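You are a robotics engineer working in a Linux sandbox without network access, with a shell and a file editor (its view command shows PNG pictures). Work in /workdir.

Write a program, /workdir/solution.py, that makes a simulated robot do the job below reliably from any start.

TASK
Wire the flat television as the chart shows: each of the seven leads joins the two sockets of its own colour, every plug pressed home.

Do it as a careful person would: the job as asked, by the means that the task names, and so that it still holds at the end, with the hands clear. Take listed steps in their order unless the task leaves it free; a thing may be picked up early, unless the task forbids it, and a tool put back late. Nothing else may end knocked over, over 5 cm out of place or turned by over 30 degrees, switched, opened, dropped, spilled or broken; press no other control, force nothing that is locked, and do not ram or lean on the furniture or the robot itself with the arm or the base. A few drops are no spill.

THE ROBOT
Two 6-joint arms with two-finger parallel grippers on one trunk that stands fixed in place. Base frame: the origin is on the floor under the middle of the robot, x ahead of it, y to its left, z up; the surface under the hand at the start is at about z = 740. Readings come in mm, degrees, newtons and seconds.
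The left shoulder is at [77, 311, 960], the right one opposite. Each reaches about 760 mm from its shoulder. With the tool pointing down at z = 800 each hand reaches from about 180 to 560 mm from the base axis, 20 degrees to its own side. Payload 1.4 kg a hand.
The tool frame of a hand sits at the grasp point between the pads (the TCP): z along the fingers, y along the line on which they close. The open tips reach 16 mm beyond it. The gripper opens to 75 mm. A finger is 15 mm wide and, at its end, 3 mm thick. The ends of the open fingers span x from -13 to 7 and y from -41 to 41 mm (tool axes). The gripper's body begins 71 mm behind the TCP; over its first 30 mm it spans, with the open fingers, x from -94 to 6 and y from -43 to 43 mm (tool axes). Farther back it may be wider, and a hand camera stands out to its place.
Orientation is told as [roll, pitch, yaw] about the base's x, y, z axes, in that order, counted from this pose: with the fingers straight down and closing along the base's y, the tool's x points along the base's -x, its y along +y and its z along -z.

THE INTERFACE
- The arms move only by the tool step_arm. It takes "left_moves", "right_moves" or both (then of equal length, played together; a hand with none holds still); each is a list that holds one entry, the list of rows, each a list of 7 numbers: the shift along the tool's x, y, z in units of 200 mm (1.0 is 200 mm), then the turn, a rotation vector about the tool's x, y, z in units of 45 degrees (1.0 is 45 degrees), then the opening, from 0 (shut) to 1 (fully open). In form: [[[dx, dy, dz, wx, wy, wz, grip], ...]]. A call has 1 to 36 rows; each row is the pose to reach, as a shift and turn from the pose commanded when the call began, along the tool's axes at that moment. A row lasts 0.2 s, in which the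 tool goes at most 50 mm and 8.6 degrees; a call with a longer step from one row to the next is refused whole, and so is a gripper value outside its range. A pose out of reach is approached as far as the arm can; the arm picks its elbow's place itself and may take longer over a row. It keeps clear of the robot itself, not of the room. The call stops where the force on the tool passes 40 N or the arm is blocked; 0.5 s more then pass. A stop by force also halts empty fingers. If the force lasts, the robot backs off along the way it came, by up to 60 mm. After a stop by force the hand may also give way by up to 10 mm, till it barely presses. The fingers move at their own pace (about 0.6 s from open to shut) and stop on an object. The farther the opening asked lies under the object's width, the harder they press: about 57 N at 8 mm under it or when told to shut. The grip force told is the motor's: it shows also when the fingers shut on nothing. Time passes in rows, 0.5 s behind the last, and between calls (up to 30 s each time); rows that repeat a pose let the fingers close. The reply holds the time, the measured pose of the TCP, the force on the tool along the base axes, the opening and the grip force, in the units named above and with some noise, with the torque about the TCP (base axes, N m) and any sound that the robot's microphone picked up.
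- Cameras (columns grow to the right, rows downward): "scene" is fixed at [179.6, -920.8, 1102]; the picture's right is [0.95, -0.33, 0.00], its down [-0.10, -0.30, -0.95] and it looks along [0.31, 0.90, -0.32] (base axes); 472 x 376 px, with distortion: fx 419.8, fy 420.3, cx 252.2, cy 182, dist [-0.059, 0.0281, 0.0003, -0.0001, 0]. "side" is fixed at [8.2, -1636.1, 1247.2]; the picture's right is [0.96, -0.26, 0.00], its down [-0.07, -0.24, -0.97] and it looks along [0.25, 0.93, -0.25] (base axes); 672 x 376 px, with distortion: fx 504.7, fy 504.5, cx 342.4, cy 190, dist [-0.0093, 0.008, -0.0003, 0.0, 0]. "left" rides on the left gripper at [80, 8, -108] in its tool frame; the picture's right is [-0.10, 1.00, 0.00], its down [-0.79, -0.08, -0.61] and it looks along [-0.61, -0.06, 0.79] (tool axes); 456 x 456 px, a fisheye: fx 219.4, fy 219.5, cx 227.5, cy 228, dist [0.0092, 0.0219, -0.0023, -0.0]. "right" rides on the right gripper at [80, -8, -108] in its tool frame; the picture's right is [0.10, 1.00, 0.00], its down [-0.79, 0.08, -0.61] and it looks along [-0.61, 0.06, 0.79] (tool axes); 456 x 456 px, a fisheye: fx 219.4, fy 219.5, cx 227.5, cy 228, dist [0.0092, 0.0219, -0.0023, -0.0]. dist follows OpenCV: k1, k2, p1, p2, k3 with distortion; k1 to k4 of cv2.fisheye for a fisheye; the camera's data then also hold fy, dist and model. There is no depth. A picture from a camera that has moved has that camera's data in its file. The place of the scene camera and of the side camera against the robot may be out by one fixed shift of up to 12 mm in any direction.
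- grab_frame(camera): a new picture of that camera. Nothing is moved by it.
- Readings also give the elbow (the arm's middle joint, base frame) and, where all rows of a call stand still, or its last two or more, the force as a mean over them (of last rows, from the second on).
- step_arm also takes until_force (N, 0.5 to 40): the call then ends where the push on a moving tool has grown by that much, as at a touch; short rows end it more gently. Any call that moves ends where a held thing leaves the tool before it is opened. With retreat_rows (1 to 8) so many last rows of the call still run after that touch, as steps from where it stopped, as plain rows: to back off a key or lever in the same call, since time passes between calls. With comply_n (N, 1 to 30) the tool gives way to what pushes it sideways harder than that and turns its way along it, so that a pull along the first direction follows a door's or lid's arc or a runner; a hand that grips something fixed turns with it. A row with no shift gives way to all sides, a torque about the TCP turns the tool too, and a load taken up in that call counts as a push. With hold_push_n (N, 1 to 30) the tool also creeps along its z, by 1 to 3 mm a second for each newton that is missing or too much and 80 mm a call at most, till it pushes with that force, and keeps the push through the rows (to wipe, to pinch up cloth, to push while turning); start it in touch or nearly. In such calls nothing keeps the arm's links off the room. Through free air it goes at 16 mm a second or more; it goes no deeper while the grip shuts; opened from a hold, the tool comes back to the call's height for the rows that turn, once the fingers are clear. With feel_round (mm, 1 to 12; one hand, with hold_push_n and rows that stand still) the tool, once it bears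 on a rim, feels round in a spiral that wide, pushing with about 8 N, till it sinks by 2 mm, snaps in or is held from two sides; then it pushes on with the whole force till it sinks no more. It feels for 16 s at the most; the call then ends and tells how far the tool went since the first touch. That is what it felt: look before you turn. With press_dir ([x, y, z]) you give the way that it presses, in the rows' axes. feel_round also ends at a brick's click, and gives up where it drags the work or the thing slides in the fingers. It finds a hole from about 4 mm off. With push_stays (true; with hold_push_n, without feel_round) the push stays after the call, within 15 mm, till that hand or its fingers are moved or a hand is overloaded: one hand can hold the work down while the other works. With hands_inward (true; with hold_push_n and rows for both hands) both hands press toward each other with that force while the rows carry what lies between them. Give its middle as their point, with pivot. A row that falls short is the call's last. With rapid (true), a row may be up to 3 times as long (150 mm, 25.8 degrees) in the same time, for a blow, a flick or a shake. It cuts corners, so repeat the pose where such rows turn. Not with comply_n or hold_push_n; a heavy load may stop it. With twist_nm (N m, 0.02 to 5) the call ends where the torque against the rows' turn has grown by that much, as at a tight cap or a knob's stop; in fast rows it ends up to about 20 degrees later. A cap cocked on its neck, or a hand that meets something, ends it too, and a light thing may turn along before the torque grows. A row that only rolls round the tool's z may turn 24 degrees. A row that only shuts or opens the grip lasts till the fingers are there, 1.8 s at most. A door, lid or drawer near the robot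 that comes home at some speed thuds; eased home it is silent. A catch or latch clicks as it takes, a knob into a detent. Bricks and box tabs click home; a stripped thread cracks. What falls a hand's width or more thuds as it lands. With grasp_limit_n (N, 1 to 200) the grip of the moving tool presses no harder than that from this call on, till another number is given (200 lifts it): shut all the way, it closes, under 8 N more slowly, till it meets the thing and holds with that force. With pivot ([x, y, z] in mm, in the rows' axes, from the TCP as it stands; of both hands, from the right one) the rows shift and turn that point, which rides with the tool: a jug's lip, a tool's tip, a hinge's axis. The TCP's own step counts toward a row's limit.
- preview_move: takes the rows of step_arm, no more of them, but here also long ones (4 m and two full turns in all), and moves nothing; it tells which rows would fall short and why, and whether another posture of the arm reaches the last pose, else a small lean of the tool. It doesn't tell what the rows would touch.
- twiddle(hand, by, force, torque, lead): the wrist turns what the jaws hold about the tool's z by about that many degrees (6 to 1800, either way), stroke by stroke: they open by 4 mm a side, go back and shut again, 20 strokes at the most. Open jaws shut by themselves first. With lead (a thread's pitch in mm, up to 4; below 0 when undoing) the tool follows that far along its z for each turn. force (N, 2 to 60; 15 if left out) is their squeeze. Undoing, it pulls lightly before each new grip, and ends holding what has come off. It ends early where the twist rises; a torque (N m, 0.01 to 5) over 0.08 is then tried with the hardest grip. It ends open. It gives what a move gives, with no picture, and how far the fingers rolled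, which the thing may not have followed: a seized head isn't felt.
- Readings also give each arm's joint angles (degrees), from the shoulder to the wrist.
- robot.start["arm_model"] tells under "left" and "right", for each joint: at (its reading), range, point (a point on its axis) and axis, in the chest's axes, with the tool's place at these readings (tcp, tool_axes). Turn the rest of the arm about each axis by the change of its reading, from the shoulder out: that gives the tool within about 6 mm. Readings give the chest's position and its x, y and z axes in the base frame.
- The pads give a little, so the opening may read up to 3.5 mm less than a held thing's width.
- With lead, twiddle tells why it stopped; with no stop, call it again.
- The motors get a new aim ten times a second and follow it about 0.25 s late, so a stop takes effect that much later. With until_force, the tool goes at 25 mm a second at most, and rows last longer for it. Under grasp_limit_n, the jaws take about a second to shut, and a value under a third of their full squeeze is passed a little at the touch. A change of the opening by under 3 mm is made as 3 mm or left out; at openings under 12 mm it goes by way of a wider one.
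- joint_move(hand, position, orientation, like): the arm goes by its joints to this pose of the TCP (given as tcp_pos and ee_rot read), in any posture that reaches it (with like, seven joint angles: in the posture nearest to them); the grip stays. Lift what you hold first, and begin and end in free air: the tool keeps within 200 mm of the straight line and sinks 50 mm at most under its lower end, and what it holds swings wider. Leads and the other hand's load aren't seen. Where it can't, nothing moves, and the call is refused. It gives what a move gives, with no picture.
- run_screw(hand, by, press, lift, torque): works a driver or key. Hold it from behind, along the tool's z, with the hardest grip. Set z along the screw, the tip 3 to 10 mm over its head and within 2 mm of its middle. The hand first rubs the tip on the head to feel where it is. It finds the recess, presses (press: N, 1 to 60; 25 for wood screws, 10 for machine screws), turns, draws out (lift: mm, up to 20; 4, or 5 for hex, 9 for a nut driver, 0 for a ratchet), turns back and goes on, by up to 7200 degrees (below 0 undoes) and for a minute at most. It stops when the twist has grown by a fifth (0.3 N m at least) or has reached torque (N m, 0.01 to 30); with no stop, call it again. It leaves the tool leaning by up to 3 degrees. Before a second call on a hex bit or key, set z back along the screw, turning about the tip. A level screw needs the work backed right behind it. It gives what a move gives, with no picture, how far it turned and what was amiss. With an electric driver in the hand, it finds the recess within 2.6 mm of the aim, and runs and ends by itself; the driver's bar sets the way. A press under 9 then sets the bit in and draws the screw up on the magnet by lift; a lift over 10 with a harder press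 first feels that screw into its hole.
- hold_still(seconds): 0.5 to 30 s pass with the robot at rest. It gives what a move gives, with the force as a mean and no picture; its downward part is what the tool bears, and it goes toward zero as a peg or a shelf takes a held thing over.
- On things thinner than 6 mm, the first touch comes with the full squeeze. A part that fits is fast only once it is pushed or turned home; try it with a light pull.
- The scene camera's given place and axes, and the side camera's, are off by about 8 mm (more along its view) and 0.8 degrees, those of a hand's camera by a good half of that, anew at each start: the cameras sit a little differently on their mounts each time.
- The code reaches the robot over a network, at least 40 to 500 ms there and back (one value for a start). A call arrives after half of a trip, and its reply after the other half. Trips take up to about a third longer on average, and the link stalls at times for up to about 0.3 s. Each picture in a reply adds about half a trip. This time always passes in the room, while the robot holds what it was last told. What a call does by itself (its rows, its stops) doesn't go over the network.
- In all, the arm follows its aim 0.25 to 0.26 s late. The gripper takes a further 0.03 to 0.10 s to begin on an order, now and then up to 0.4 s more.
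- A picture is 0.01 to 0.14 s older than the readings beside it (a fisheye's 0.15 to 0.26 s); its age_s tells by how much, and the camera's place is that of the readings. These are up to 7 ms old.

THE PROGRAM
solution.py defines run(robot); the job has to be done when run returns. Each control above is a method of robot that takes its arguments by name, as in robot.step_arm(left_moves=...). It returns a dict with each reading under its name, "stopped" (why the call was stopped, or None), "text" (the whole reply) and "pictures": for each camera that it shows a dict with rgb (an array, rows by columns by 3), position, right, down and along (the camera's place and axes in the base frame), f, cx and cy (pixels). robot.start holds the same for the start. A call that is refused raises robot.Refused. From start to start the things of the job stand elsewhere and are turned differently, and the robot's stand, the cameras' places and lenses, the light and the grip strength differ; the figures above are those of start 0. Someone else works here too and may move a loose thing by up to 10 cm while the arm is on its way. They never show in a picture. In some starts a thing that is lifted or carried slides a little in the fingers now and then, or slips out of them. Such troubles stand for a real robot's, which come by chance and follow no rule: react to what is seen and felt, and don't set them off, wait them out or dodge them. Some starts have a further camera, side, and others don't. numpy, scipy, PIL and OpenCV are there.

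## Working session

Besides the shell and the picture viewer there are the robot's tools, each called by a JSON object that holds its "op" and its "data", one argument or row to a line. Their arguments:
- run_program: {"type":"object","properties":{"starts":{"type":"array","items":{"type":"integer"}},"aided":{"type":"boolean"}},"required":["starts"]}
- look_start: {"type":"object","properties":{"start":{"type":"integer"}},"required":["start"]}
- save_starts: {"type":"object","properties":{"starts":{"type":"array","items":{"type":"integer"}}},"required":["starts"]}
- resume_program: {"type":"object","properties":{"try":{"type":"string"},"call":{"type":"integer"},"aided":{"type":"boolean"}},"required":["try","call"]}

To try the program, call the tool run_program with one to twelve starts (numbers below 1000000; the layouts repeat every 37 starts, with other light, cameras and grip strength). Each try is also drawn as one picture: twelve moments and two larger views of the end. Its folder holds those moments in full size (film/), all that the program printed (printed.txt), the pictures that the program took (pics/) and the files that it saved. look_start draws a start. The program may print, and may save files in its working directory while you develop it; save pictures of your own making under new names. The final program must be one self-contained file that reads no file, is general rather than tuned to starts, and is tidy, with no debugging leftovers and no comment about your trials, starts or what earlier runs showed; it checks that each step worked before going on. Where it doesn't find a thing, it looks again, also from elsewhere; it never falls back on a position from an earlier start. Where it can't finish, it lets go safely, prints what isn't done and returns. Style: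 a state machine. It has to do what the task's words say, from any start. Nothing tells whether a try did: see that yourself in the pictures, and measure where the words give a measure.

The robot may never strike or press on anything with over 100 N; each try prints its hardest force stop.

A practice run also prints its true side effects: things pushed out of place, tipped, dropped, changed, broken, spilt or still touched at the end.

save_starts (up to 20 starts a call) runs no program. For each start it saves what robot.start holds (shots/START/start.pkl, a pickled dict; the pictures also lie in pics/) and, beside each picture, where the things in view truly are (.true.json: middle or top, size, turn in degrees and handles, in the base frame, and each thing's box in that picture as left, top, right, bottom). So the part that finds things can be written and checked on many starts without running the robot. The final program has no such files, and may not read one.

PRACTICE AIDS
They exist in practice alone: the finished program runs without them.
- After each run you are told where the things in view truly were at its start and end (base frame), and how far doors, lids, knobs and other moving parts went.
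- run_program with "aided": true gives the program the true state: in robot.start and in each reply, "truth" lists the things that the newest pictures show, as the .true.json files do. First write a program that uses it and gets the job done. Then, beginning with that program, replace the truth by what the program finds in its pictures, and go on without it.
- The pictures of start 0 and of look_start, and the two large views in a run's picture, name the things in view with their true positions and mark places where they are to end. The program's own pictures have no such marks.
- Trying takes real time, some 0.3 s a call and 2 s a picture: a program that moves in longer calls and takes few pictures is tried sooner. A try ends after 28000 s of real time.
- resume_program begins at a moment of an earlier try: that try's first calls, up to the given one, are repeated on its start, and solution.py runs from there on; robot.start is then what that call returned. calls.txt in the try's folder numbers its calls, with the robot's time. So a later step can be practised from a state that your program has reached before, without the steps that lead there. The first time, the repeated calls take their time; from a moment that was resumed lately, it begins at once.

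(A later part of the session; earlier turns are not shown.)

```bash
cd /workdir && wc -l src/*.py && cat src/f_job.py
```

```text
   148 src/a_base.py
   749 src/b_see.py
   393 src/c_plan.py
   168 src/d_move.py
   285 src/e_cell.py
   686 src/f_job.py
     4 src/z_run.py
  2433 total
# ---------------------------------------------------------------- the job

EMPTY_GAP, CABLE_GAP = 0.25, 4.0
TOUCH_HEIGHT = 1.6
# The views of the television from which an arm is calibrated: yaw, pitch, distance, and how far aside it looks.
SURVEY_VIEWS = ((0, 5, 360, 0), (-45, 20, 270, 0), (15, 0, 250, 70), (-90, 25, 230, -50), (-85, 45, 190, 0))
# The views in which each hand looks over the seated plugs: the point that it looks at, yaw and pitch.
INSPECTION_VIEWS = ((50, 90, 0, 10), (-50, 110, 0, 20), (-50, 110, -60, 10), (50, 70, -60, 25))
# Small turns of a grip that may bring it within the joints' limits.
NUDGES = np.array([*product((0, -2, 2, -4, 4), repeat=3)])
MOST_SETBACKS, MISSES_PER_TURN = 24, 6

# Each go at a socket: how far behind and beside the slot's middle the tip lands, and how far the plug leans.
NARROW_LANDINGS = ((5, 2.6, LEAN), (5, 3, LEAN), (1.5, 2.6, LEAN + 3),
                   (8.5, 2.2, LEAN + 3), (5, 3.5, LEAN + 5), (-2, 2.6, LEAN))
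WIDE_LANDINGS = ((5.5, 4, LEAN + 2), (5.5, 4, LEAN + 2), (2, 4, LEAN + 5),
                 (9, 4, LEAN - 2), (6, 4, LEAN + 9), (-1, 4, LEAN))
# Each push on a plug that has entered: the force, and the leans and spins through which the plug is rocked.
PUSHES = ((22, [(0, 0, 0)]), (24, [(0, 0, 5), (0, 0, -5), (0, 0, 0)]), (28, [(-4, 0, 0), (4, 3, 0), (0, -3, 0)]),
          (32, [(0, 0, 8), (0, 0, -8), (0, 0, 0)]), (37, [(0, 0, 0)]))


class Job(Cell):
    """The state machine: each state is a method that does one step, checks it, and returns the next state."""

    def __init__(self, robot):
        super().__init__(robot)
        self.order, self.lies, self.decoys, self.fallen, self.kinked = [], {}, [], set(), set()
        self.hand = self.wanted = self.berth = self.seen_tv = self.failed = None
        self.setbacks, self.misses, self.grudges, self.in_a_row = Counter(), Counter(), Counter(), 0
        self.depth = dict.fromkeys(HANDS, 0.0)

    def run(self):
        state = self.survey
        while state:
            try:
                state, done = state(), state
                if done not in (self.decide, self.recover):
                    self.in_a_row = 0
            except (Setback, self.arms.robot.Refused, ArithmeticError, LookupError, ValueError) as setback:
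                print(f"{self.colour or 'start'}, {state.__name__}: {setback}")
                self.setbacks[self.colour] += 1
                self.failed, self.in_a_row = state, self.in_a_row + 1
                state = self.recover if self.setbacks[self.colour] < MOST_SETBACKS + 6 else self.give_up
        missing = [colour for colour in SOCKETS if not self.wired(colour)]
        print(f"Not wired: {', '.join(missing)}." if missing else "All seven leads are wired.")

    def wired(self, colour):
        return {(colour, 0), (colour, 1)} <= self.room.seated

    def plugs_out(self):
        """How many of the seated plugs were heard to come out again."""
        return max(len(self.room.seated) - self.arms.plugs_home, 0)

    # ---- looking round and deciding

    def survey(self):
        """Calibrate cameras and arms on the television, find the leads, and settle their order."""
        arms, room = self.arms, self.room
        for hand in HANDS:
            arms.jump(hand, PARK[hand])
        for hand in HANDS:
            arms.grip(hand, FULL_OPEN)
            for x in (330, 420, 500):
                if arms.calibrate(hand):
                    break
                self.look_at(hand, (x, 480 * SIDE[hand], TABLE_Z), 330)
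        sightings = []
        for hand in HANDS:
            side = SIDE[hand]
            for yaw, pitch, distance, aside in SURVEY_VIEWS:
                known = any(seen[0] == hand for seen in sightings)
                view = self.look_at(hand, put(room.tv, [(0, aside * side, 0)])[0], distance, yaw * side, pitch)
                tv, found = find_tv(view, room.tv, 15 if known else 80)
                if found > 0.6:
                    sightings.append((hand, arms.joints(hand) - arms.offset[hand], inv(view.tool) @ tv))
                    offsets, room.tv = fit_offsets(sightings, tv)
                    arms.correct(offsets)
        if min(sum(seen[0] == hand for seen in sightings) for hand in HANDS) < 3:
            raise Setback("the television was not seen well enough")
        scores = dict.fromkeys(SOCKETS, 0.45)
        for x in (290, 500):
            middle = place(room.tv)[1]
            self.travel({hand: self.viewpoint(hand, (x, middle + 340 * SIDE[hand], TABLE_Z), 360) for hand in HANDS})
            for view in [arms.look(hand) for hand in HANDS]:
                for colour in (colour for colour in SOCKETS if scores[colour] < 0.9):
                    path, score = find_lead(view, colour, room.on_table)
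                    if score > scores[colour]:
                        scores[colour], self.lies[colour] = score, path.mean(0)
        self.order = plan_order(room)
        return self.decide

    def nearer(self, point):
        return "left" if point[1] > place(self.room.tv)[1] else "right"

    def decide(self):
        """Choose the lead, the way to wire it and the next step, from what is seated and what is held."""
        if not self.holds:
            waiting = self.waiting()
            if self.plugs_out() or not waiting:
                self.colour = None
                return self.inspect
            colour = min(waiting, key=lambda colour: self.misses[colour] // MISSES_PER_TURN)
            self.colour, self.in_a_row = colour, self.in_a_row * (colour == self.colour)
        ways = self.ways()
        if not self.holds:
            self.berth = ways[0][1]
            return self.unplug if self.anchors() else self.fetch
        cost, self.berth, take = self.best_way(self.holds, ways)
        if cost > ways[0][0] + 5:
            return self.lay_down
        if not take:
            return self.seat
        self.hand, self.wanted, hanging = take
        return self.take_hanging if hanging else self.take_over

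    def waiting(self):
        return [colour for colour in self.order if not self.wired(colour) and self.setbacks[colour] < MOST_SETBACKS]

    def ways(self):
        """The ways to wire the lead at hand, from the cheapest on; berths at which something went wrong cost more."""
        return sorted(((cost + self.grudges[first.name] + self.grudges[second.name], first, second)
                       for cost, first, second in wirings(self.room, self.colour)), key=lambda way: way[0])[:40]

    def best_way(self, holds, ways):
        """From these holds on: the least cost, the berth that is next to serve, and the take that comes before that."""
        choices = []
        for cost, *berths in ways:
            berths = [berth for berth in berths if berth.key not in self.room.seated]
            goals = tuple((berth.hand, berth.hold) for berth in berths)
            effort, take = route(tuple(map(holds.get, HANDS)), goals, self.colour in self.kinked)
            choices.append((cost + effort, berths[0], take))
        return min(choices, key=lambda choice: choice[0])

    # ---- fetching a lead

    def locate(self):
        """Find the lead at hand; returns a view of it, its courses from each plug on, and the ground under it."""
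        room, colour, fallen, best = self.room, self.colour, self.colour in self.fallen, (0.0,)
        beside = [flat_ground(np.array([x, place(room.tv)[1] + side * y, 0]))
                  for y in (300, 480) for x in (290, 500) for side in (1, -1)]
        spots = [*beside, *put(room.tv, [(0, 90, 0), (0, -90, 0)])]
        if colour in self.lies:
            spots = sorted([self.lies[colour] - 30 * X, *spots], key=lambda spot: norm(spot - self.lies[colour]))
        if not fallen:
            spots.sort(key=lambda spot: room.off_tv(spot) < -20)
        alike = [place(room.socket(name, index))
                 for name, index in product(SOCKETS, (0, 1)) if HUES.get(name) == HUES.get(colour)]

        def on_tv(points):
            """The sockets are left out, since they look like plugs of their colour."""
            return (room.off_tv(points) < 5) & (norm(points[..., None, :] - alike).min(-1) > 17)

        for count, spot in enumerate(spots):
            hand, searches = self.nearer(spot), [(find_lead, room.on_table, flat_ground)]
            if room.off_tv(spot) < (60 if fallen else -20) and colour != "white":
                searches.append((find_lead, lambda points: on_tv(points) | room.on_table(points), room.ground))
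            if fallen:
                searches += [(find_loose_plug, room.on_table, flat_ground), (find_loose_plug, on_tv, room.ground)]
            self.arms.opening[hand] = FULL_OPEN
            view = self.look_at(hand, room.ground(spot), 320)
            for find, allowed, ground in searches:
                if find == find_lead or best[0] < 0.8:
                    path, score = find(view, colour, allowed, ground, self.decoys)
                    if score > best[0]:
                        best = score, view, [path, path[::-1]] if find == find_lead else [path], ground
            if best[0] > max(0.74 - 0.04 * count, 0.5):
                break
        if best[0] < 0.35:
            self.decoys.clear()
            self.fallen.add(colour)
            raise Setback("the lead was not found")
        self.lies[colour] = best[2][0].mean(0)
        return best[1:]

    def fetch(self):
        """Pick the lead up by one of its plugs."""
        arms, ways = self.arms, self.ways()

        @cache
        def effort(hand, hold):
            return self.best_way({hand: hold}, ways)[0] - ways[0][0] + 0.1 * self.in_a_row * RANDOM.normal()

        view, courses, ground = self.locate()
        picks = [(*self.plan_pick(hand, view, lying_plug(path), False, effort), hand, path)
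                 for path in courses for hand in HANDS]
        cost, tool, _, hand, course = min(picks, key=lambda pick: pick[0])
        if cost > 8:
            self.decoys += [path[0] for path in courses]
            raise Setback("the lead lies out of reach")
        arms.opening[hand] = PICK_GAP
        self.travel({hand: shift(0, 0, 40) @ tool @ shift(0, 0, -35), OTHER[hand]: PARK[OTHER[hand]]})
        arms.glide(hand, tool @ shift(0, 0, -45))
        view = arms.look(hand)
        find = find_loose_plug if self.colour in self.fallen else partial(find_lead, whole=False)
        path, score = find(view, self.colour, lambda points: norm(points - course[0]) < 28, ground)
        plug, fit = (None, 0) if path is None else find_lying_plug(view, self.colour, path)
        if score < 0.4 or self.in_a_row:
            self.decoys.append(course[0])
        if score < 0.4 and fit < 0.5:
            raise Setback("the lead is no longer there")
        plug = plug if fit > 0.4 else lying_plug(path)
        height = lying_plug(path)[2, 3] + 9 * ramp(abs(plug[2, 2]), 0.2, 1)
        plug = at_height(view, plug, height)

        def see(plug, _):
            view = arms.look(hand)
            seen = self.spot(view, plug, (5, 5, 4, 2, 2, 4))
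            return None if seen is None else at_height(view, seen, height)

        _, tool, self.wanted = self.plan_pick(hand, view, plug, abs(plug[2, 0]) > 1.13 * abs(plug[2, 1]), effort)
        self.take(hand, plug, tool, see)
        arms.glide(hand, shift(0, 0, 30) @ arms.tool(hand), step=12)
        self.decoys = []
        over = place(tool) + (course[-1] - course[0]) * [0.55, 0.55, 0] + 285 * Z

        def rate(x):
            lifted = shift(over + x[:, :3]) @ attitude(heading(-tool[:3, 0]), x[:, 3])
            return self.room.strain(Posture.at(hand, lifted, 13)) + np.square(x / [200, 200, 60, 150]).sum(-1), lifted

        self.travel({hand: best_of(rate, [np.zeros(4)], np.array([50, 50, 15, 20.0]), 100)[1]}, load=False)
        self.check_grasp(hand)
        return self.decide

    # ---- taking a plug

    def spot(self, view, plug, *spreads, plane=None):
        """The plug's pose in a picture, or None; it is sought more widely till it fits well.

        One picture hardly shows how its axis tilts toward the camera; that is settled by the plane in which a picture
        from another side showed the axis.
        """
        best, score = None, 0.4
        for spread in spreads:
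            if score < 0.62:
                best, score = max((best, score), find_plug(view, self.colour, plug, spread), key=lambda fit: fit[1])
        if best is None:
            return None
        axis, line = best[:3, 2], np.cross(axis_plane(view, best), 0 * Z if plane is None else plane)
        if norm(line) > 0.4:
            tilt = turn(np.cross(axis, unit(line) * np.sign(line @ axis)), np.degrees(1))
            return frame((tilt @ best)[:3, :3], place(best))
        return best

    def take(self, hand, plug, goal, see, hanging=False):
        """Steer the open fingers to the wanted grip, and shut them; see(plug, back) looks for the plug on the way."""
        arms, wanted, target, unseen = self.arms, self.wanted, place(plug), 0
        for back in (26, 12, 0, 0, 0, 0):
            better = self.plan_grip(hand, wanted, plug)[1] if hanging and back else goal
            if norm(untwist(inv(goal) @ better)[3:]) < 30:
                goal = better
            if back or norm(place(plug) - target) < 9:
                target = place(plug)
            elif hanging:
                # The gripper's body has met the cable; laid flatter, it stands back from it.
                goal = goal @ turn(Y, -3)
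            goals = frame((turn(NUDGES) @ goal)[:, :3, :3], target) @ shift(-place(wanted.plug))
            goal = goals[np.argmin(lack(inverse(hand, goals)[1], 4) + np.square(NUDGES / 15).sum(-1))]
            if inverse(hand, goal)[1] < 2:
                raise Setback("the plug is out of reach")
            arms.close_in(hand, goal @ shift(0, 0, -back), arms.run_up(hand, goal, goal @ shift(0, 0, -16)))
            seen = see(plug, back)
            plug, unseen = (plug, unseen + 1) if seen is None else (seen, unseen)
            miss = norm(place(inv(arms.tool(hand)) @ plug - wanted.plug) / [2, 3, 2.5])
            if not back and miss < 1.2:
                break
        if miss > 3.5 or unseen > 2 and hanging:
            raise Setback("the fingers do not get round the plug")
        hold = Hold(inv(arms.tool(hand)) @ plug)
        arms.grip(hand, 0)
        if not (self.holds or wanted.fills(arms.gap(hand))):
            wanted = Hold.usual(not wanted.wide, round(wanted.tilt))
        if not wanted.fills(arms.gap(hand)):
            self.let_go(hand, TAKE_GAP if hanging else PICK_GAP)
            raise Setback("the plug is not well between the fingers")
        self.holds[hand] = hold.squared(wanted.wide)

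    def measure_grasp(self, hand, view, doubt):
        """Find how the plug sits in the fingers; returns whether it was made out.
< truncated lines 289-408 >
...ift(skew) @ held if fit > 0.9 else None

        plug = see(held, 55)
        self.take(hand, held if plug is None else plug, grip, see)
        self.let_go(giver, PICK_GAP)
        self.check_grasp(hand)
        return self.check_take()

    def check_take(self):
        if self.hand not in self.holds or not self.holds[self.hand].suits(self.wanted):
            raise Setback("the plug sits badly in the fingers")
        return self.decide

    # ---- seating a plug

    def track(self, hand):
        """Take a picture close to the television, and find the television in it anew."""
        view = self.arms.look(hand)
        tv, found = view.fit(TV_SHARP.outline, self.seen_tv, self.seen_tv, [10, 10, 10, 3, 3, 3], (6, 4, 3, 2, 2, 1.5))
        if found < 0.5:
            tv, found = max((tv, found), track_tv(view, self.room.tv, 5, 1.2), key=lambda fit: fit[1])
        if found < 0.42:
            moved, score = find_tv(view, self.room.tv, 80)
            x, y, *_, yaw = untwist(inv(self.room.tv) @ moved)
            if score > 0.6 and np.hypot(x, y) + 3 * abs(yaw) > 12:
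                self.room.tv = self.room.tv @ shift(x, y, 0) @ turn(Z, yaw)
                raise Setback("the television has been moved")
        if found < 0.35:
            raise Setback("the sockets cannot be made out")
        self.seen_tv = tv
        return view

    def sight(self):
        """Look at the held plug and its socket; returns the tip's place at the mouth, and the line of sight to it."""
        berth, hand = self.berth, self.berth.hand
        view = self.track(hand)
        if not (self.measure_grasp(hand, view, 0.05) and self.holds[hand].suits(berth.hold, 3)):
            raise Setback("the plug has shifted in the fingers")
        tip = put(view.tool @ self.holds[hand].plug, [PLUG_TIP * Z])[0]
        self.seen_tv = shift(self.depth[hand] * unit(tip - view.eye)) @ self.seen_tv
        tip, eye = put(inv(berth.mouth(self.seen_tv)), [tip, view.eye])
        return tip, unit(tip - eye)

    def tool_for(self, tip, lean=0, *turns):
        """The tool's pose for a pose of the plug; one held too flat keeps a lean, so the camera clears the board."""
        hold = self.holds[self.berth.hand]
        lean = max(lean, min(hold.tilt - FLAT_TILT - 4, 6))
        return self.berth.plug(self.seen_tv, np.array(tip, float), lean, *turns) @ inv(hold.plug)

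    def bear(self, *stages):
        """Press the tip through stages, each (place at the mouth, leans, force, rows); returns whether it snapped."""
        mouth = self.berth.mouth(self.seen_tv)
        pushes = [(self.tool_for(tip, *leans), put(mouth, [tip])[0], mouth[:3, :3] @ force, rows)
                  for tip, leans, force, rows in stages]
        self.arms.push(self.berth.hand, *pushes)
        return self.arms.snapped

    def land(self, aim, leans):
        """Set the leaning plug's tip down on a point of the socket's mouth; returns whether it got there."""
        hand, tool = self.berth.hand, self.tool_for(aim, *leans)
        away = self.arms.run_up(hand, tool, shift(0, 0, 10) @ tool)
        for count, height in enumerate((9, 7, 7, 7, 7)):
            self.arms.close_in(hand, self.tool_for(aim + height * Z, *leans), away)
            miss = norm((self.sight()[0] - aim - height * Z) / [3, 2.2, 3])
            if miss < 1 or count > 0 and miss > 8 - 1.3 * count:
                break
        if miss < 2.5:
            self.arms.close_in(hand, self.tool_for(aim, *leans), away)
        return miss < 2.5

    def feel(self, aim, leans):
        """Touch the mouth, which tells how far from the camera the tip truly is; returns whether it has landed well."""
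        hand = self.berth.hand
        self.bear((aim, leans, (1, np.sign(leans[1]), -6), 2))
        tip, way = self.sight()
        error = np.clip((tip[2] - TOUCH_HEIGHT) / way[2], -7, 7)
        self.depth[hand] = np.clip(self.depth[hand] + 0.8 * error, -9, 9)
        if abs(error) < 2.5:
            return True
        self.arms.glide(hand, self.tool_for(aim + 16 * Z, *leans), step=10)
        self.sight()
        return self.land(aim, leans)

    def enter(self, aim, leans):
        """Slide the tongue's low corner into a corner of the slot and stand the plug up; returns whether it is in.

        A tongue that the slot has not caught slides on, so that the hand ends far aside, or stays up on the rim.
        """
        across, along = self.berth.cornering(np.sign(leans[1]))
        halfway, upright = aim * (Y if self.berth.hold.wide else X), np.multiply(along, (0.6, 0.5, 1.3))
        if self.bear((aim, leans, (1, np.sign(leans[1]), -6), 2), (halfway, leans, across, 5),
                     (-1.5 * Z, leans, along, 5), (-1.5 * Z, leans, along, 1), (-3 * Z, (), upright, 7)):
            return True
        hand, mouth = self.berth.hand, self.berth.mouth(self.seen_tv)
        tip = put(inv(mouth) @ self.arms.tool(hand) @ self.holds[hand].plug, [PLUG_TIP * Z])[0]
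        caught = norm(tip[:2] / [10, 7]) < 1 and tip[2] < 0
        self.seen_tv = shift(mouth[:3, :2] @ tip[:2] * 0.7 * caught) @ self.seen_tv
        return caught

    def press(self):
        """Push the entered plug ever harder, rocking it, till it snaps, then fully home; returns whether it did."""
        home, thrust = (SEAT_HEIGHT - PLUG_TIP) * Z, self.berth.thrust(self.seen_tv)[1]
        for force, rocking in PUSHES:
            if self.arms.snapped or self.bear(*((home, leans, force * thrust, 4) for leans in rocking)):
                break
        last = [(home, (), min(force + 5, 30) * thrust, 3)] * 2 if self.arms.snapped else []
        return self.bear(*last, (home, (), 4 * thrust, 3), (home, (), thrust, 1))

    def seat(self):
        """Bring the held plug to its socket and press it home."""
        arms, berth, misses = self.arms, self.berth, 0
        hand, helper, sides = berth.hand, OTHER[berth.hand], berth.sides(self.room)
        self.seen_tv, arms.snapped = self.room.tv, False
        self.travel({hand: self.tool_for(HOVER * Z, LEAN, sides[0]),
                     helper: self.plan_escort(berth, sides) if helper in self.holds else PARK[helper]})
        arms.glide(hand, self.tool_for(35 * Z, LEAN, sides[0]))
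        self.sight()
        for count, (back, aside, lean) in enumerate(WIDE_LANDINGS if berth.hold.wide else NARROW_LANDINGS):
            side = sides[-(count % 3 == 2)]
            go = np.array([-back, -aside * np.sign(side), 0.5]), (lean, side)
            landed = self.land(*go)
            if landed and (count % 3 != 1 or self.feel(*go)) and self.enter(*go) and self.press():
                return self.release
            tool = arms.tool(hand)
            arms.glide(hand, tool, shift(0, 0, 12) @ tool, shift(0, 0, 24) @ tool, step=10)
            if not landed:
                misses, sides = misses + 1, sides[::-1]
                self.slacken(sides, misses)
        raise Setback("the plug does not go in")

    def slacken(self, sides, misses):
        """Something holds the hand back: see whether the cable has wound round a finger, and let it hang slacker."""
        hand, helper = self.berth.hand, OTHER[self.berth.hand]
        self.arms.sag[hand] = SAG.copy()
        for holder, hold in self.holds.items():
            if hold.tilt > 0 and is_wound(self.arms.look(holder), self.colour):
                self.holds[holder] = hold.unfit_to("hang")
        if misses > 1:
            raise Setback("the hand is held back")
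        if helper in self.holds:
            self.travel({helper: self.plan_escort(self.berth, sides, slack=50)})

    def release(self):
        """Let go of the plug that has snapped home."""
        self.room.seated.add(self.berth.key)
        self.let_go(self.berth.hand, 26)
        self.rise(self.berth.hand)
        return self.decide

    def rise(self, hand):
        """Lift a hand out from among the cables; where one holds it back, go down again and try from a little aside."""
        arms = self.arms
        low = shift(0, 0, 15) @ arms.tool(hand)
        for aside in (0 * Z, *45 * level(heading(low[:3, 2]) + np.array([0, 90, -90, 180]))):
            foot = shift(aside) @ low
            top = shift(0, 0, 60) @ foot
            arms.glide(hand, foot, top)
            lag = norm(put(arms.tool(hand), [0 * Z, CAMERA]) - put(top, [0 * Z, CAMERA])).max()
            if lag < 28 or inverse(hand, top)[1] < 0:
                break
            arms.glide(hand, foot, low)

    # ---- setbacks and the end

    def unplug(self):
        """Pull the lead's seated plug out again, as the way to get hold of its loose end."""
        arms, berth = self.arms, self.berth
        hand, self.seen_tv = berth.hand, self.room.tv
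        arms.opening[hand] = 32
        tool = berth.seated(self.seen_tv) @ inv(berth.hold.plug)
        self.travel({hand: tool @ shift(0, 0, -55), OTHER[hand]: PARK[OTHER[hand]]})
        away = arms.run_up(hand, tool, tool @ shift(0, 0, -16))
        for back in (28, 10, 0):
            self.track(hand)
            tool = berth.seated(self.seen_tv) @ inv(berth.hold.plug) @ shift(-1, 0, 2)
            arms.close_in(hand, tool @ shift(0, 0, -back), away)
        arms.grip(hand, 0)
        tool = arms.tool(hand)
        for force in (18, 23, 28, 33, 38, 38) if berth.hold.fills(arms.gap(hand)) else ():
            arms.push(hand, (tool, place(tool @ berth.hold.plug), force * Z, 5))
            if self.plugs_out():
                self.room.seated.discard(berth.key)
                self.holds[hand] = berth.hold
                arms.glide(hand, shift(0, 0, 110) @ tool)
                self.measure_grasp(hand, arms.look(hand), 3.0)
                return self.decide
        arms.glide(hand, tool)
        self.let_go(hand, 32)
        raise Setback("the plug does not come out")

    def lay_down(self):
        """Let go of the lead; unless one end is seated, put it on the table, on the side of the hand that holds it."""
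        hand = max(self.holds, key=self.arms.gap)
        if OTHER[hand] in self.holds:
            self.lower(OTHER[hand])
        if self.anchors():
            self.let_go(hand, 26)
            return self.decide
        x, y, _ = place(self.room.tv)
        end, way = np.array([max(x - 50, 300), y + 285 * SIDE[hand], TABLE_Z]), level(35 * SIDE[hand])
        outs = np.array([220, 220, 140, 65, 0])
        outs = outs if self.holds[hand].tilt > 0 else 220 - outs
        course = [shift(end + out * way + up * Z) @ attitude(heading(way), 0.18 * out)
                  for out, up in zip(outs, (270, 210, 140, 70, 25))]
        self.travel({hand: course[0], OTHER[hand]: PARK[OTHER[hand]]})
        self.arms.glide(hand, *course[1:])
        self.let_go(hand, 26)
        self.lies[self.colour] = end + 80 * way
        self.fallen.add(self.colour)
        return self.decide

    def recover(self):
        """Take stock of what is still held and step back; the longer a step fails, the further back it starts again."""
        arms, failed = self.arms, self.failed
        if not self.order:
            return self.survey if self.in_a_row < 4 else self.finish
        together = len(self.holds) == 2 and norm(place(arms.tool("left") - arms.tool("right"))) < 50
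        if failed == self.take_over and together:
            self.let_go(min(HANDS, key=lambda hand: (arms.gap(hand) > CABLE_GAP, hand != self.hand)), PASS_GAP)
        for hand in HANDS:
            tool = arms.tool(hand)
            if hand in self.holds and arms.gap(hand) < EMPTY_GAP:
                del self.holds[hand]
                self.lies[self.colour] = self.room.ground(place(tool))
                self.fallen.add(self.colour)
            if failed == self.seat and arms.snapped and hand == self.berth.hand:
                return self.release
            if hand not in self.holds and arms.opening[hand] < 20:
                arms.grip(hand, 26)
            if self.room.clearance(place(tool)) < 45:
                self.rise(hand)
            elif hand == self.hand and hand not in self.holds and failed in (self.take_hanging, self.take_over):
                arms.glide(hand, tool @ shift(0, 0, -45))
        self.learn(failed)
        stuck = self.in_a_row >= (6 if self.anchors() else 4) or self.setbacks[self.colour] >= MOST_SETBACKS
        if any(stuck or arms.gap(hand) < CABLE_GAP for hand in self.holds):
            return self.lay_down
        return self.decide

    def learn(self, failed):
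        """Note what a failed step tells about the berth, the lead and the holds, so that another way is taken.

        A lead that is hard to pick off the table may wait for the others; one on the television would be buried.
        """
        if failed == self.fetch and self.room.off_tv(self.lies.get(self.colour, 0 * Z)) > 0:
            self.misses[self.colour] += 1
        if failed in (self.take_hanging, self.take_over, self.seat, self.unplug):
            self.grudges[self.berth.name] += 0.25
        if failed == self.take_hanging:
            self.kinked.add(self.colour)
        again = self.in_a_row >= 2
        for hand, hold in self.holds.items():
            if failed == self.seat and (again or "hang" in hold.unfit):
                self.holds[hand] = hold.unfit_to("seat" if hand == self.berth.hand else "hang")
            if failed == self.take_over and again and hand != self.hand and not self.anchors():
                self.holds[hand] = hold.unfit_to("pass")

    def inspect(self):
        """Look over the seated plugs; those are out that look so, and at least as many as were heard to come out."""
        room, ratings = self.room, {key: [0.8] for key in self.room.seated}
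        for hand, (x, y, yaw, pitch) in product(HANDS, INSPECTION_VIEWS):
            self.arms.opening[hand], self.seen_tv = FULL_OPEN, room.tv
            with suppress(Setback):
                self.look_at(hand, put(room.tv, [(x, y * SIDE[hand], 0)])[0], 240, yaw * SIDE[hand], pitch)
                view = self.track(hand)
                for (colour, index), seen in ratings.items():
                    rating = rate_plugged(view, colour, self.seen_tv @ shift(*SOCKETS[colour][index], 0))
                    seen += [] if rating is None else [rating]
        ranked = sorted((np.mean(seen), key) for key, seen in ratings.items())
        room.seated = {key for rating, key in ranked[self.plugs_out():] if rating > 0.1}
        self.setbacks.update(3 * [colour for colour, _ in ratings.keys() - room.seated])
        self.arms.plugs_home = len(room.seated)
        return self.decide if self.waiting() else self.finish

    def give_up(self):
        """Even putting the lead down keeps failing: open the hands where they are, and stand clear."""
        for hand in HANDS:
            with suppress(Setback, self.arms.robot.Refused):
                self.let_go(hand, 26)
        with suppress(Setback, self.arms.robot.Refused):
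            self.finish()
        return None

    def finish(self):
        self.travel(PARK)
        return None
```

```bash
cd /workdir && cat src/e_cell.py
```

```text
# ---------------------------------------------------------------- both arms and the lead between them

class Cell:
    """The arms in the room, what they hold of the lead at hand, and the moves that have to respect both."""

    def __init__(self, robot):
        self.arms, self.room = Arms(robot), Room()
        self.colour, self.holds = None, {}

    def posture(self, hand):
        return Posture(hand, self.arms.joints(hand), self.arms.opening[hand])

    def anchors(self):
        """The backs of this lead's seated plugs."""
        return [place(self.room.socket(*key)) + (SEAT_HEIGHT + PLUG_BACK) * Z
                for key in self.room.seated if key[0] == self.colour]

    def length(self):
        """The cable's free length, which is less while it is wound round a finger."""
        return cable_length(self.colour) - 45 * any("hang" in hold.unfit for hold in self.holds.values())

    def looping(self, tools):
        """The cost of bending the lead towards a loop between the two hands; it would keep the kink."""
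        (start, out), (end, back) = (self.holds[hand].outlet(tools[hand]) for hand in HANDS)
        span = (end - start) / cable_length(self.colour)
        bending = 8 - 4 * (out * back).sum(-1) + 12 * (span * (span - out + back)).sum(-1)
        return 0.3 * lack(norm(span), 0.45) + 0.4 * lack(14 - bending, 6)

    def load_cost(self, postures):
        """The cost of pulling the held lead taut, of catching it with a hand, or of dragging it over things."""
        tools = {hand: postures[hand].tool for hand in self.holds}
        ends, cost = [self.holds[hand].outlet(tool)[0] for hand, tool in tools.items()] + self.anchors(), 0
        if tools and len(ends) > 1:
            cost = 3 * lack(self.length() - norm(ends[0] - ends[1]), 25)
        if len(tools) == 2:
            cost += self.looping(tools)
            cost += 2 * sum(self.holds[hand].winding(tools[hand], end) for hand, end in zip(tools, ends[::-1]))
        elif tools:
            (hand, tool), = tools.items()
            cable = self.free_cable(hand, tool)[..., 3::3, :]
            cost += 2 * self.holds[hand].winding(tool, cable[..., -1, :])
            cost += 0.5 * lack(postures[OTHER[hand]].distance(cable, 12), 15)
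            cost += (len(ends) == 1) * lack(self.room.headroom(cable[..., -1, :]) - PLUG_BACK - PLUG_TIP, 70)
        return cost

    def travel(self, goals, load=True):
        """Bring the hands to their goals by a way that keeps clear of everything; an arm without a goal stays."""
        self.arms.pin_adrift()
        start = np.concatenate([self.arms.joints(hand) for hand in HANDS])
        end = np.concatenate([inverse(hand, goals[hand])[0] if hand in goals else self.arms.joints(hand)
                              for hand in HANDS])
        free = np.repeat([hand in goals for hand in HANDS], 6)

        def course(x, count):
            t = np.linspace(0, 1, count + 2)[1:-1, None]
            paced = t + np.tanh(x[:, None, 12:]).repeat(6, -1) * np.sin(np.pi * t) / np.pi
            return start + (end - start) * paced + free * x[:, None, :12] * np.sqrt(np.sin(np.pi * t))

        def cost(x):
            q = course(x, 11)
            postures = {hand: Posture(hand, q[..., 6 * i:6 * i + 6], self.arms.opening[hand])
                        for i, hand in enumerate(HANDS)}
            total = sum(self.room.strain(postures[hand]) for hand in goals)
            total += postures["left"].crowding(postures["right"])
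            total += load * self.load_cost(postures)
            return total.mean(-1) + 0.15 * total.max(-1) + np.square(x[:, :12] / 100).sum(-1)

        x, spread = np.zeros(14), np.array([8, 8, 10, 12, 10, 12] * 2 + [0.7, 0.7])
        for enough, width, count in ((0.04, 1, 160), (0.45, 2, 400), (0.7, 2.5, 400)):
            if cost(x[None])[0] > enough:
                x, _ = optimise(cost, x, width * spread, count)
        count = int(np.clip(np.abs(end - start).max() / 8 + np.abs(x[:12]).max() / 3, 1, 9))
        q = np.vstack([course(x[None], count)[0], end])
        self.arms.sweep({hand: list(q[:, 6 * i:6 * i + 6]) for i, hand in enumerate(HANDS) if hand in goals})
        self.arms.pin_adrift()

    def viewpoint(self, hand, target, distance, yaw=0.0, pitch=0.0):
        """A pose, near the one asked for, from which the hand's camera has a free view of the target."""
        def poses(x):
            return shift(target) @ attitude(x[:, 0], x[:, 1]) @ shift(-CAMERA - x[:, 2:] * unit(Z - 0.12 * X))

        def cost(x):
            posture = Posture.at(hand, poses(x), self.arms.opening[hand])
            crowding = (OTHER[hand] in self.holds) * posture.crowding(self.posture(OTHER[hand]), 60)
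            return self.room.strain(posture, 45) + crowding + 0.05 * np.square((x - wanted) / spread).sum(-1)

        wanted, spread = np.array([yaw, pitch, distance]), np.array([30, 15, 40.0])
        return poses(optimise(cost, wanted, spread, 100)[0][None])[0]

    def look_at(self, hand, target, distance, yaw=0.0, pitch=0.0):
        """Take a picture of the target; the other hand makes way unless it holds the lead."""
        idle = {other: PARK[other] for other in HANDS if other not in self.holds}
        self.travel({**idle, hand: self.viewpoint(hand, target, distance, yaw, pitch)})
        return self.arms.look(hand)

    def free_cable(self, hand, tool):
        """Points on the cable from a hand to the lead's other plug, which is seated or hangs."""
        hold, anchors = self.holds[hand], self.anchors()
        start, way = hold.outlet(tool)
        if anchors:
            return cable_curve(start, way, anchors[0], Z, 13)
        return cable_curve(start, 0.45 * way, place(hold.far(tool, self.colour)) + PLUG_BACK * Z, Z, 13)

    def offering(self, holder, tool):
        """The cost of going to a stack of poses and holding the lead out there, and points on its free cable.

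        A loose lead is best held well over the table, so that it would not fall to the floor if it slipped.
        """
        room, hold = self.room, self.holds[holder]
        posture, cable = Posture.at(holder, tool, 8), self.free_cable(holder, tool)
        way = forward(holder, np.linspace(posture.q, self.arms.joints(holder), 4, endpoint=False))
        cost = room.strain(posture) + room.strain(Posture.at(holder, tool @ shift(0, 0, -45), 26))
        cost += 0.3 * lack(posture.distance(cable[:, 4:], 2), 15)
        cost += 0.8 * hold.winding(way, next(iter(self.anchors()), place(way) - 200 * Z)).max(0)
        if self.anchors():
            return cost + 2 * lack(self.length() - curve_length(cable) + 5, 22), cable
        cost += lack(room.clearance(cable[:, -1]), 125) + lack(room.headroom(cable[:, -1]), 85)
        return cost + hold.draping(tool) + 0.6 * lack(room.from_edge(cable).min(-1), 150), cable

    def meeting(self, holder, tool, plug, wanted):
        """For a stack of offers, and the poses that the plug may have in each: the other hand's cost and grip."""
        offer, pose = Posture.at(holder, tool, 8), plug @ inv(wanted.plug)
        postures = [Posture.at(OTHER[holder], pose @ shift(0, 0, -back), TAKE_GAP) for back in (0, 55)]
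        return sum(self.room.strain(posture) + posture.jostling(offer) for posture in postures), pose

    def reaching(self, holder, tool, plug, wanted):
        """The same for a hanging plug, which gives way if the gripper's body meets its cable."""
        cost, pose = self.meeting(holder, tool, plug, wanted)
        if self.colour == "white":
            cost += 0.3 * self.room.before_chart(put(pose, [CAMERA])[..., 0, :], place(plug))
        start, way = self.holds[holder].outlet(tool)
        cable = cable_curve(start, 0.45 * way, place(plug) - PLUG_BACK * plug[..., :3, 2], -0.3 * plug[..., :3, 2], 17)
        return cost + 1.5 * lack(box_distance(put(inv(pose), cable), *BEHIND_FINGERS).min(-1), 22), pose

    def plan_offer(self, holder, wanted, seen=None):
        """The cost, and poses of the holder, of the plug that hangs from it, and of the other hand as it grips.

        The cable twists as the holder turns, which makes the plug's roll a matter of chance.
        """
        hold, side, now = self.holds[holder], SIDE[holder], self.arms.tool(holder)
        drift = np.eye(4) if seen is None else inv(hold.far(now, self.colour)) @ seen
        usual, spread = np.array([350, 40 * side, 1040, -75 * side, 45, 0]), np.array([60, 70, 35, 35, 20, 55.0])
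        spins = np.arange(-60, 91, 30)[:, None]

        def rate(x):
            tool = shift(x[:, :3]) @ attitude(*x[:, 3:].T)
            plug = hold.far(tool, self.colour) @ drift
            cost = self.offering(holder, tool)[0] + 0.004 * np.square((x - usual) / spread).sum(-1)
            spun = frame((turn(Z, spins) @ plug)[..., :3, :3], place(plug))
            grips, poses = self.reaching(holder, tool, np.concatenate([spun, spun @ turn(Z, 180)]), wanted)
            turned = norm((tool - now)[:, 2, :3])
            if seen is not None:
                cost += np.square((inverse(holder, tool)[0] - self.arms.joints(holder)) / 250).sum(-1)
                cost += 0.3 * np.square(turned)
            doubt = 1000 if seen is None else 10 + 35 * turned + 0.1 * norm(place(tool - now))
            chances = np.exp(-np.square(spins / doubt) / 2)
            risks = 1.2 * np.tanh(np.minimum(grips[:6], grips[6:]) / 1.2)
            cost += (chances * risks).sum(0) / chances.sum(0) + 0.05 * grips.min(0)
            return cost, tool, plug, poses[grips.argmin(0), np.arange(len(x))]

        if seen is not None:
            return best_of(rate, [np.r_[place(now), attitude_angles(now)]], spread, 200)
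        starts = [usual + [0, 0, 40, yaw * side, -5, roll * side] for yaw, roll in ((0, 0), (50, 110), (110, -70))]
        return best_of(rate, starts, spread, 100)

    def plan_grip(self, hand, wanted, plug):
        """The cost and pose of the best grip on a hanging plug; the pads square one that is a little askew."""
        askew = np.array([*product((-1, 0, 1), (-0.5, 0, 1), np.linspace(-1, 1, 7))])
        turns = askew * [12, 8, 10 if wanted.wide else 16] @ turn(Z, 0 if wanted.wide else 90)[:3, :3]
        plugs = np.concatenate([plug @ turn(Z, roll) @ turn(-turns) for roll in (0, 180)])
        costs, poses = self.reaching(OTHER[hand], self.arms.tool(OTHER[hand])[None], plugs[:, None], wanted)
        costs = costs[:, 0] + np.tile(np.square(askew) @ [0.3, 0.2, 0.2], 2)
        best = np.argmin(costs + 0.05 * np.square(poses[:, 0] - self.arms.tool(hand))[:, :3, :3].sum((1, 2)))
        return costs[best], poses[best, 0]

    def plan_pass(self, holder, wanted):
        """The cost, and poses of the holder and of the other hand as that takes the plug out of its fingers.

        The cable must neither hide the plug from that hand nor be in its way.
        """
        hold, side, anchors = self.holds[holder], SIDE[holder], self.anchors()
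        usual = np.r_[anchors[0] + 140 * Z if anchors else (350, 0, 1040), -75 * side, 60, 0]

        def rate(x):
            tool = shift(x[:, :3]) @ attitude(*x[:, 3:].T)
            cost, cable = self.offering(holder, tool)
            grips, poses = self.meeting(holder, tool, tool @ hold.plug @ turn(Z, [[0], [180]]), wanted)
            eye = put(poses, [CAMERA - 20 * Z])
            sight = eye + np.linspace(0, 0.8, 5)[:, None] * (put(tool, [place(hold.plug)]) - eye)
            grips += 0.5 * lack(norm(cable[:, 2:, None] - sight[:, :, None]).min((2, 3)), 30)
            grips += 0.3 * np.tanh(lack(Posture.at(OTHER[holder], poses, TAKE_GAP).distance(cable[:, 3:], 2), 15))
            grips += 1.5 * wanted.winding(poses, cable[:, -1])
            cost += grips.min(0) + np.square((inverse(holder, tool)[0] - self.arms.joints(holder)) / 400).sum(-1)
            return cost, tool, poses[grips.argmin(0), np.arange(len(x))]

        starts = [usual + [0, 0, 0, yaw * side, 0, roll] for yaw in (-25, 40) for roll in (-110, 0, 110)]
        return best_of(rate, starts, np.array([70, 70, 30, 30, 25, 45.0]), 160)

    def plan_pick(self, hand, view, plug, wide, effort):
        """The cost, pose and hold of the best grip on a lying plug; effort(hand, hold) is what a hold leaves to do."""
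        room, pitch = self.room, np.degrees(np.arcsin(-plug[2, 2])) * (abs(plug[2, 2]) > 0.35)
        tilts = np.r_[54:127:11] if pitch else np.r_[54:127:11, -100:-49:10]
        holds = [Hold.usual(wide, tilt) for tilt in tilts]
        flat = shift(place(plug)) @ turn(Z, heading(plug[:3, 2])) @ turn(Y, 90 + pitch) @ turn(Z, 90 * (not wide))
        roll = roll_between(flat, plug)
        rolls = 180 * (tilts > 0) + 0.6 * roll * (abs(roll) > 28)
        tool = flat @ turn(Z, rolls) @ inv(np.array([hold.plug for hold in holds]))
        posture = Posture.at(hand, tool, PICK_GAP)
        fingers = put(tool, [(x, y, z) for x, _, z, _ in FINGER_BALLS[:6] for y in (-19, -15, -11, 11, 15, 19)])
        under = fingers * [1, 1, 0] + (plug[2, 3] - 2) * Z
        crowded = (clutter(view, self.colour, under) * ramp(fingers[..., 2] - plug[2, 3], 16, 4)).sum(-1)
        if room.off_tv(place(plug)) < 0:
            beside = posture.distance(put(room.tv, [(*xy, -5) for pair in SOCKETS.values() for xy in pair]), 11)
        else:
            beside = (room.clearance(posture.balls, False) - RADII).min(-1)
        cost = (room.strain(posture, 12, FINGERS) + room.strain(Posture.at(hand, shift(0, 0, 60) @ tool, PICK_GAP))
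                + 3 * lack(beside, 6) + np.tanh(crowded / 6) + np.square((np.abs(tilts) + pitch - 85) / 90)
                + [effort(hand, hold) for hold in holds])
        best = np.argmin(cost)
        return cost[best], tool[best], holds[best]

    def plan_glance(self, hand, tool, plug, grip, aside=True):
        """A pose near a grip from which the hand sees the plug that hangs from the other tool, clear of the fingers.

        From aside, it sees the tilt that the plug would have in that grip.
        """
        x = np.array([*product((0, -25, -50), range(-70, 71, 35), (-60, -85), range(-70, 71, 10))], float)
        poses = plug @ turn(Z, x[:, 3]) @ inv(plug) @ grip @ shift(x[:, :3])
        posture, holder, eye = Posture.at(hand, poses, TAKE_GAP), Posture.at(OTHER[hand], tool, 8), put(poses, [CAMERA])
        sight = eye + np.linspace(0, 0.8, 7)[:, None] * (place(plug) - eye)
        cost = (self.room.strain(posture) + posture.crowding(holder, 25) + lack(holder.distance(sight, 0), 20)
                + lack(posture.distance(self.free_cable(OTHER[hand], tool)[4:], 2), 45)
                + 4 * aside * lack(np.abs(unit(place(plug) - eye[:, 0]) @ grip[:3, 1]), 0.85)
                + np.square((x + [50, 0, 70, 0]) / [90, 400, 200, 200]).sum(-1))
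        return poses[np.argmin(cost)]

    def plan_lowering(self, hand, tool):
        """A pose in which a hand's end of the lead hangs almost straight down from the other hand at this pose."""
        hold, other, now = self.holds[hand], self.holds[OTHER[hand]], {name: self.arms.joints(name) for name in HANDS}
        keeper, (start, out) = Posture.at(OTHER[hand], tool, 2), other.outlet(tool)
        length, spread = cable_length(self.colour), np.array([40, 40, 10, 10, 120.0])

        def rate(x):
            line = shift(start) @ DOWN @ turn(x[:, :3] * [1, 1, 0])
            bend = np.arccos(np.clip(line[:, :3, 2] @ out, -1, 1))
            plug = (line @ shift(0, 0, length - 25 - 20 * (bend - np.sin(bend)))
                    @ turn(x[:, 2:] * [1, 1, 0]) @ turn(Z, x[:, 4]) @ shift(0, 0, PLUG_BACK))
            pose = plug @ inv(hold.plug)
            postures = [Posture.at(hand, pose @ shift(0, 0, -back), 26) for back in (0, 45)]
            cost = 1.5 * sum(self.room.strain(posture) + keeper.crowding(posture) for posture in postures)
            cost += lack(self.room.headroom(place(plug)), 60) + 0.04 * np.square(x[:, :4] / spread[:4]).sum(-1)
            cost += lack(keeper.distance(put(line, np.outer((0.3, 0.5, 0.7), length * Z)), 2), 10)
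            for share in (0.35, 0.65):
                on_the_way = {posture.hand: forward(posture.hand, share * posture.q + (1 - share) * now[posture.hand])
                              for posture in (keeper, postures[0])}
                cost += self.looping(on_the_way) / 2
            return cost + np.square((postures[0].q - now[hand]) / 500).sum(-1), pose

        return best_of(rate, np.outer(range(0, 360, 90), np.eye(5)[4]), spread, 120)[1]

    def plan_escort(self, berth, sides, slack=15):
        """The pose in which the helper keeps its end of the lead slack while the other hand seats its plug."""
        helper, tv = OTHER[berth.hand], self.room.tv
        busy = [berth.postures(tv, lean).q for lean in sides]
        busy += [berth.aims(tv, np.outer((12, 30), berth.thrust(tv)[1])).q]
        busy += [berth.aims(tv, berth.cornering(np.sign(lean)), LEAN, lean).q for lean in sides]
        busy, hold = Posture(berth.hand, np.vstack(busy)[:, None], 22), self.holds[helper]
        back = place(berth.seated(tv)) + PLUG_BACK * Z
        usual = np.r_[back + [0, 80 * SIDE[helper], 110], -75 * SIDE[helper], 60, 0]
        spread = np.array([55, 55, 30, 35, 22, 45.0])

        def cost(x):
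            tool = shift(x[:, :3]) @ attitude(*x[:, 3:].T)
            posture = Posture.at(helper, tool, self.arms.opening[helper])
            cable = cable_curve(*hold.outlet(tool), back, Z)
            spare = self.length() - curve_length(cable)
            return (self.room.strain(posture) + posture.crowding(busy, 50).max(0) + 2 * lack(spare + 20 - slack, 20)
                    + hold.winding(tool, back) + berth.hold.winding(busy.tool, cable[:, 0]).max(0)
                    + lack(self.room.headroom(place(tool @ hold.plug)), 60)
                    + 0.02 * np.square((x - usual) / spread).sum(-1))

        x, _ = optimise(cost, usual, spread)
        return shift(x[:3]) @ attitude(*x[3:])
```

```bash
cd /workdir && sed -n 285,412p src/f_job.py
```

```text
        prior = view.tool @ hold.squared(hold.wide).plug

        def fit(play, along):
            tilt = play ** 2 / 3
            spread = (play, 0.5, along, 0.7, tilt, 0.7) if hold.wide else (0.5, play, along, tilt, 0.7, 0.7)
            plug, _ = find_plug(view, self.colour, prior, spread)
            return plug, edge_share(view, self.colour, plug)

        plug, found = fit(doubt, 2)
        moved, unmoved = norm(place(plug - prior)), edge_share(view, self.colour, prior)
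        if unmoved > found + 0.1 - 0.05 * min(moved, 3):
            plug, found = prior, unmoved
        if found < 0.45 or moved > 2:
            for slid, better in (fit(3.0, along) for along in (2, 4)):
                better -= 0.06 + np.square(place(slid - prior) @ unit(place(prior) - view.eye) / 25)
                if better > found:
                    plug, found = slid, better
        seen, gap = Hold(inv(view.tool) @ plug, hold.unfit), self.arms.gap(hand)
        if found < 0.25 or hold.fills(gap) and not seen.fills(gap):
            return False
        self.holds[hand] = seen
        return True

    def check_grasp(self, hand):
        """See whether a plug that was carried is still in the fingers, and how it sits now."""
        if self.arms.gap(hand) < CABLE_GAP:
            raise Setback("the plug has slipped out of the fingers")
        self.measure_grasp(hand, self.arms.look(hand), 0.7)

    def let_go(self, hand, opening):
        """Open a hand and draw it back."""
        self.holds.pop(hand, None)
        if self.arms.opening[hand] != opening:
            self.arms.grip(hand, opening)
        tool = self.arms.tool(hand)
        self.arms.glide(hand, tool @ shift(0, 0, -20), tool @ shift(0, 0, -45), step=15)

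    def lower(self, hand, tool=None):
        """Let one hand's end of the lead down till it hangs from the other hand, which goes to this pose."""
        if tool is None:
            tool = self.plan_offer(OTHER[hand], Hold.usual(False, EASY_TILT))[1]
        self.travel({OTHER[hand]: tool, hand: self.plan_lowering(hand, tool)})
        self.let_go(hand, TAKE_GAP)
        self.setbacks[self.colour] += 0.5

    def take_hanging(self):
        """A hand takes the plug that hangs from the other hand, which turns it till it can be gripped."""
        arms, hand, wanted, seen = self.arms, self.hand, self.wanted, None
        wide = (18, 18, 18, 14, 14, 60), (30, 30, 30, 25, 25, 60), (32, 32, 30, 50, 50, 60)
        close = (8, 8, 6, 8, 8, 25), (16, 16, 14, 18, 18, 60)

        def see(plane, plug, back):
            return self.spot(arms.look(hand), plug, (6, 6, 5, 3, 3, 12 + back / 2), (12, 12, 9, 9, 9, 30), plane=plane)

        for limit in np.arange(0.8, 1.7, 0.1):
            cost, tool, plug, grip = self.plan_offer(OTHER[hand], wanted, seen)
            if cost > 5:
                break
            if hand in self.holds:
                self.lower(hand, tool)
            arms.opening[hand] = TAKE_GAP
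            self.travel({OTHER[hand]: tool, hand: self.plan_glance(hand, tool, plug, grip, aside=False)})
            arms.call("hold_still", seconds=1.5)
            view = arms.look(hand)
            seen = self.spot(view, plug, *wide)
            if seen is None:
                self.travel({hand: self.plan_glance(hand, tool, plug, grip)})
                view = arms.look(hand)
                seen = self.spot(view, plug, *wide)
            if seen is None:
                raise Setback("the hanging plug is not to be seen")
            cost, grip = self.plan_grip(hand, wanted, seen)
            if cost > limit + 0.2:
                continue
            stations = [grip @ shift(0, 0, -45)]
            if abs(axis_plane(view, seen) @ grip[:3, 1]) > 0.75:
                stations.insert(0, self.plan_glance(hand, tool, seen, grip))
            for station in stations:
                plane = axis_plane(view, seen)
                self.travel({hand: station})
                view = arms.look(hand)
                better = self.spot(view, seen, *close, plane=plane)
                seen = seen if better is None else better
            cost, grip = self.plan_grip(hand, wanted, seen)
            if cost < limit and norm(untwist(inv(arms.tool(hand)) @ grip)[3:]) < 35:
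                self.take(hand, seen, grip, partial(see, plane), hanging=True)
                if not self.measure_grasp(hand, arms.look(hand), 1.0):
                    self.let_go(hand, TAKE_GAP)
                return self.check_take()
        raise Setback("the hands cannot meet at the hanging plug")

    def take_over(self):
        """A hand takes the plug out of the other hand's fingers."""
        arms, hand, giver = self.arms, self.hand, OTHER[self.hand]
        if hand in self.holds:
            self.lower(hand)
        cost, tool, grip = self.plan_pass(giver, self.wanted)
        if cost > 5:
            raise Setback("the hands cannot meet at the held plug")
        arms.opening[hand] = PASS_GAP
        self.travel({giver: tool, hand: grip @ shift(0, 0, -55)})
        self.check_grasp(giver)
        held = arms.tool(giver) @ self.holds[giver].plug
        grips = held @ turn(Z, [0, 180]) @ inv(self.wanted.plug)
        grip = grips[np.abs(grips - grip).sum((1, 2)).argmin()]

        def see(plug, back):
            """Hands on the same two faces see the plug; crosswise, a finger hides it, and they look at each other."""
            slack = 3 + back / 20
            if self.wanted.wide == self.holds[giver].wide:
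                return self.spot(arms.look(hand), plug, (slack + 1,) * 3 + (2, 2, 3))
            views = arms.look(hand), arms.look(giver)
            held = views[1].tool @ self.holds[giver].plug
            skew, fit = find_hands(views, place(plug - held), slack)
            return shift(skew) @ held if fit > 0.9 else None

        plug = see(held, 55)
        self.take(hand, held if plug is None else plug, grip, see)
        self.let_go(giver, PICK_GAP)
        self.check_grasp(hand)
        return self.check_take()

    def check_take(self):
        if self.hand not in self.holds or not self.holds[self.hand].suits(self.wanted):
            raise Setback("the plug sits badly in the fingers")
        return self.decide

    # ---- seating a plug
```

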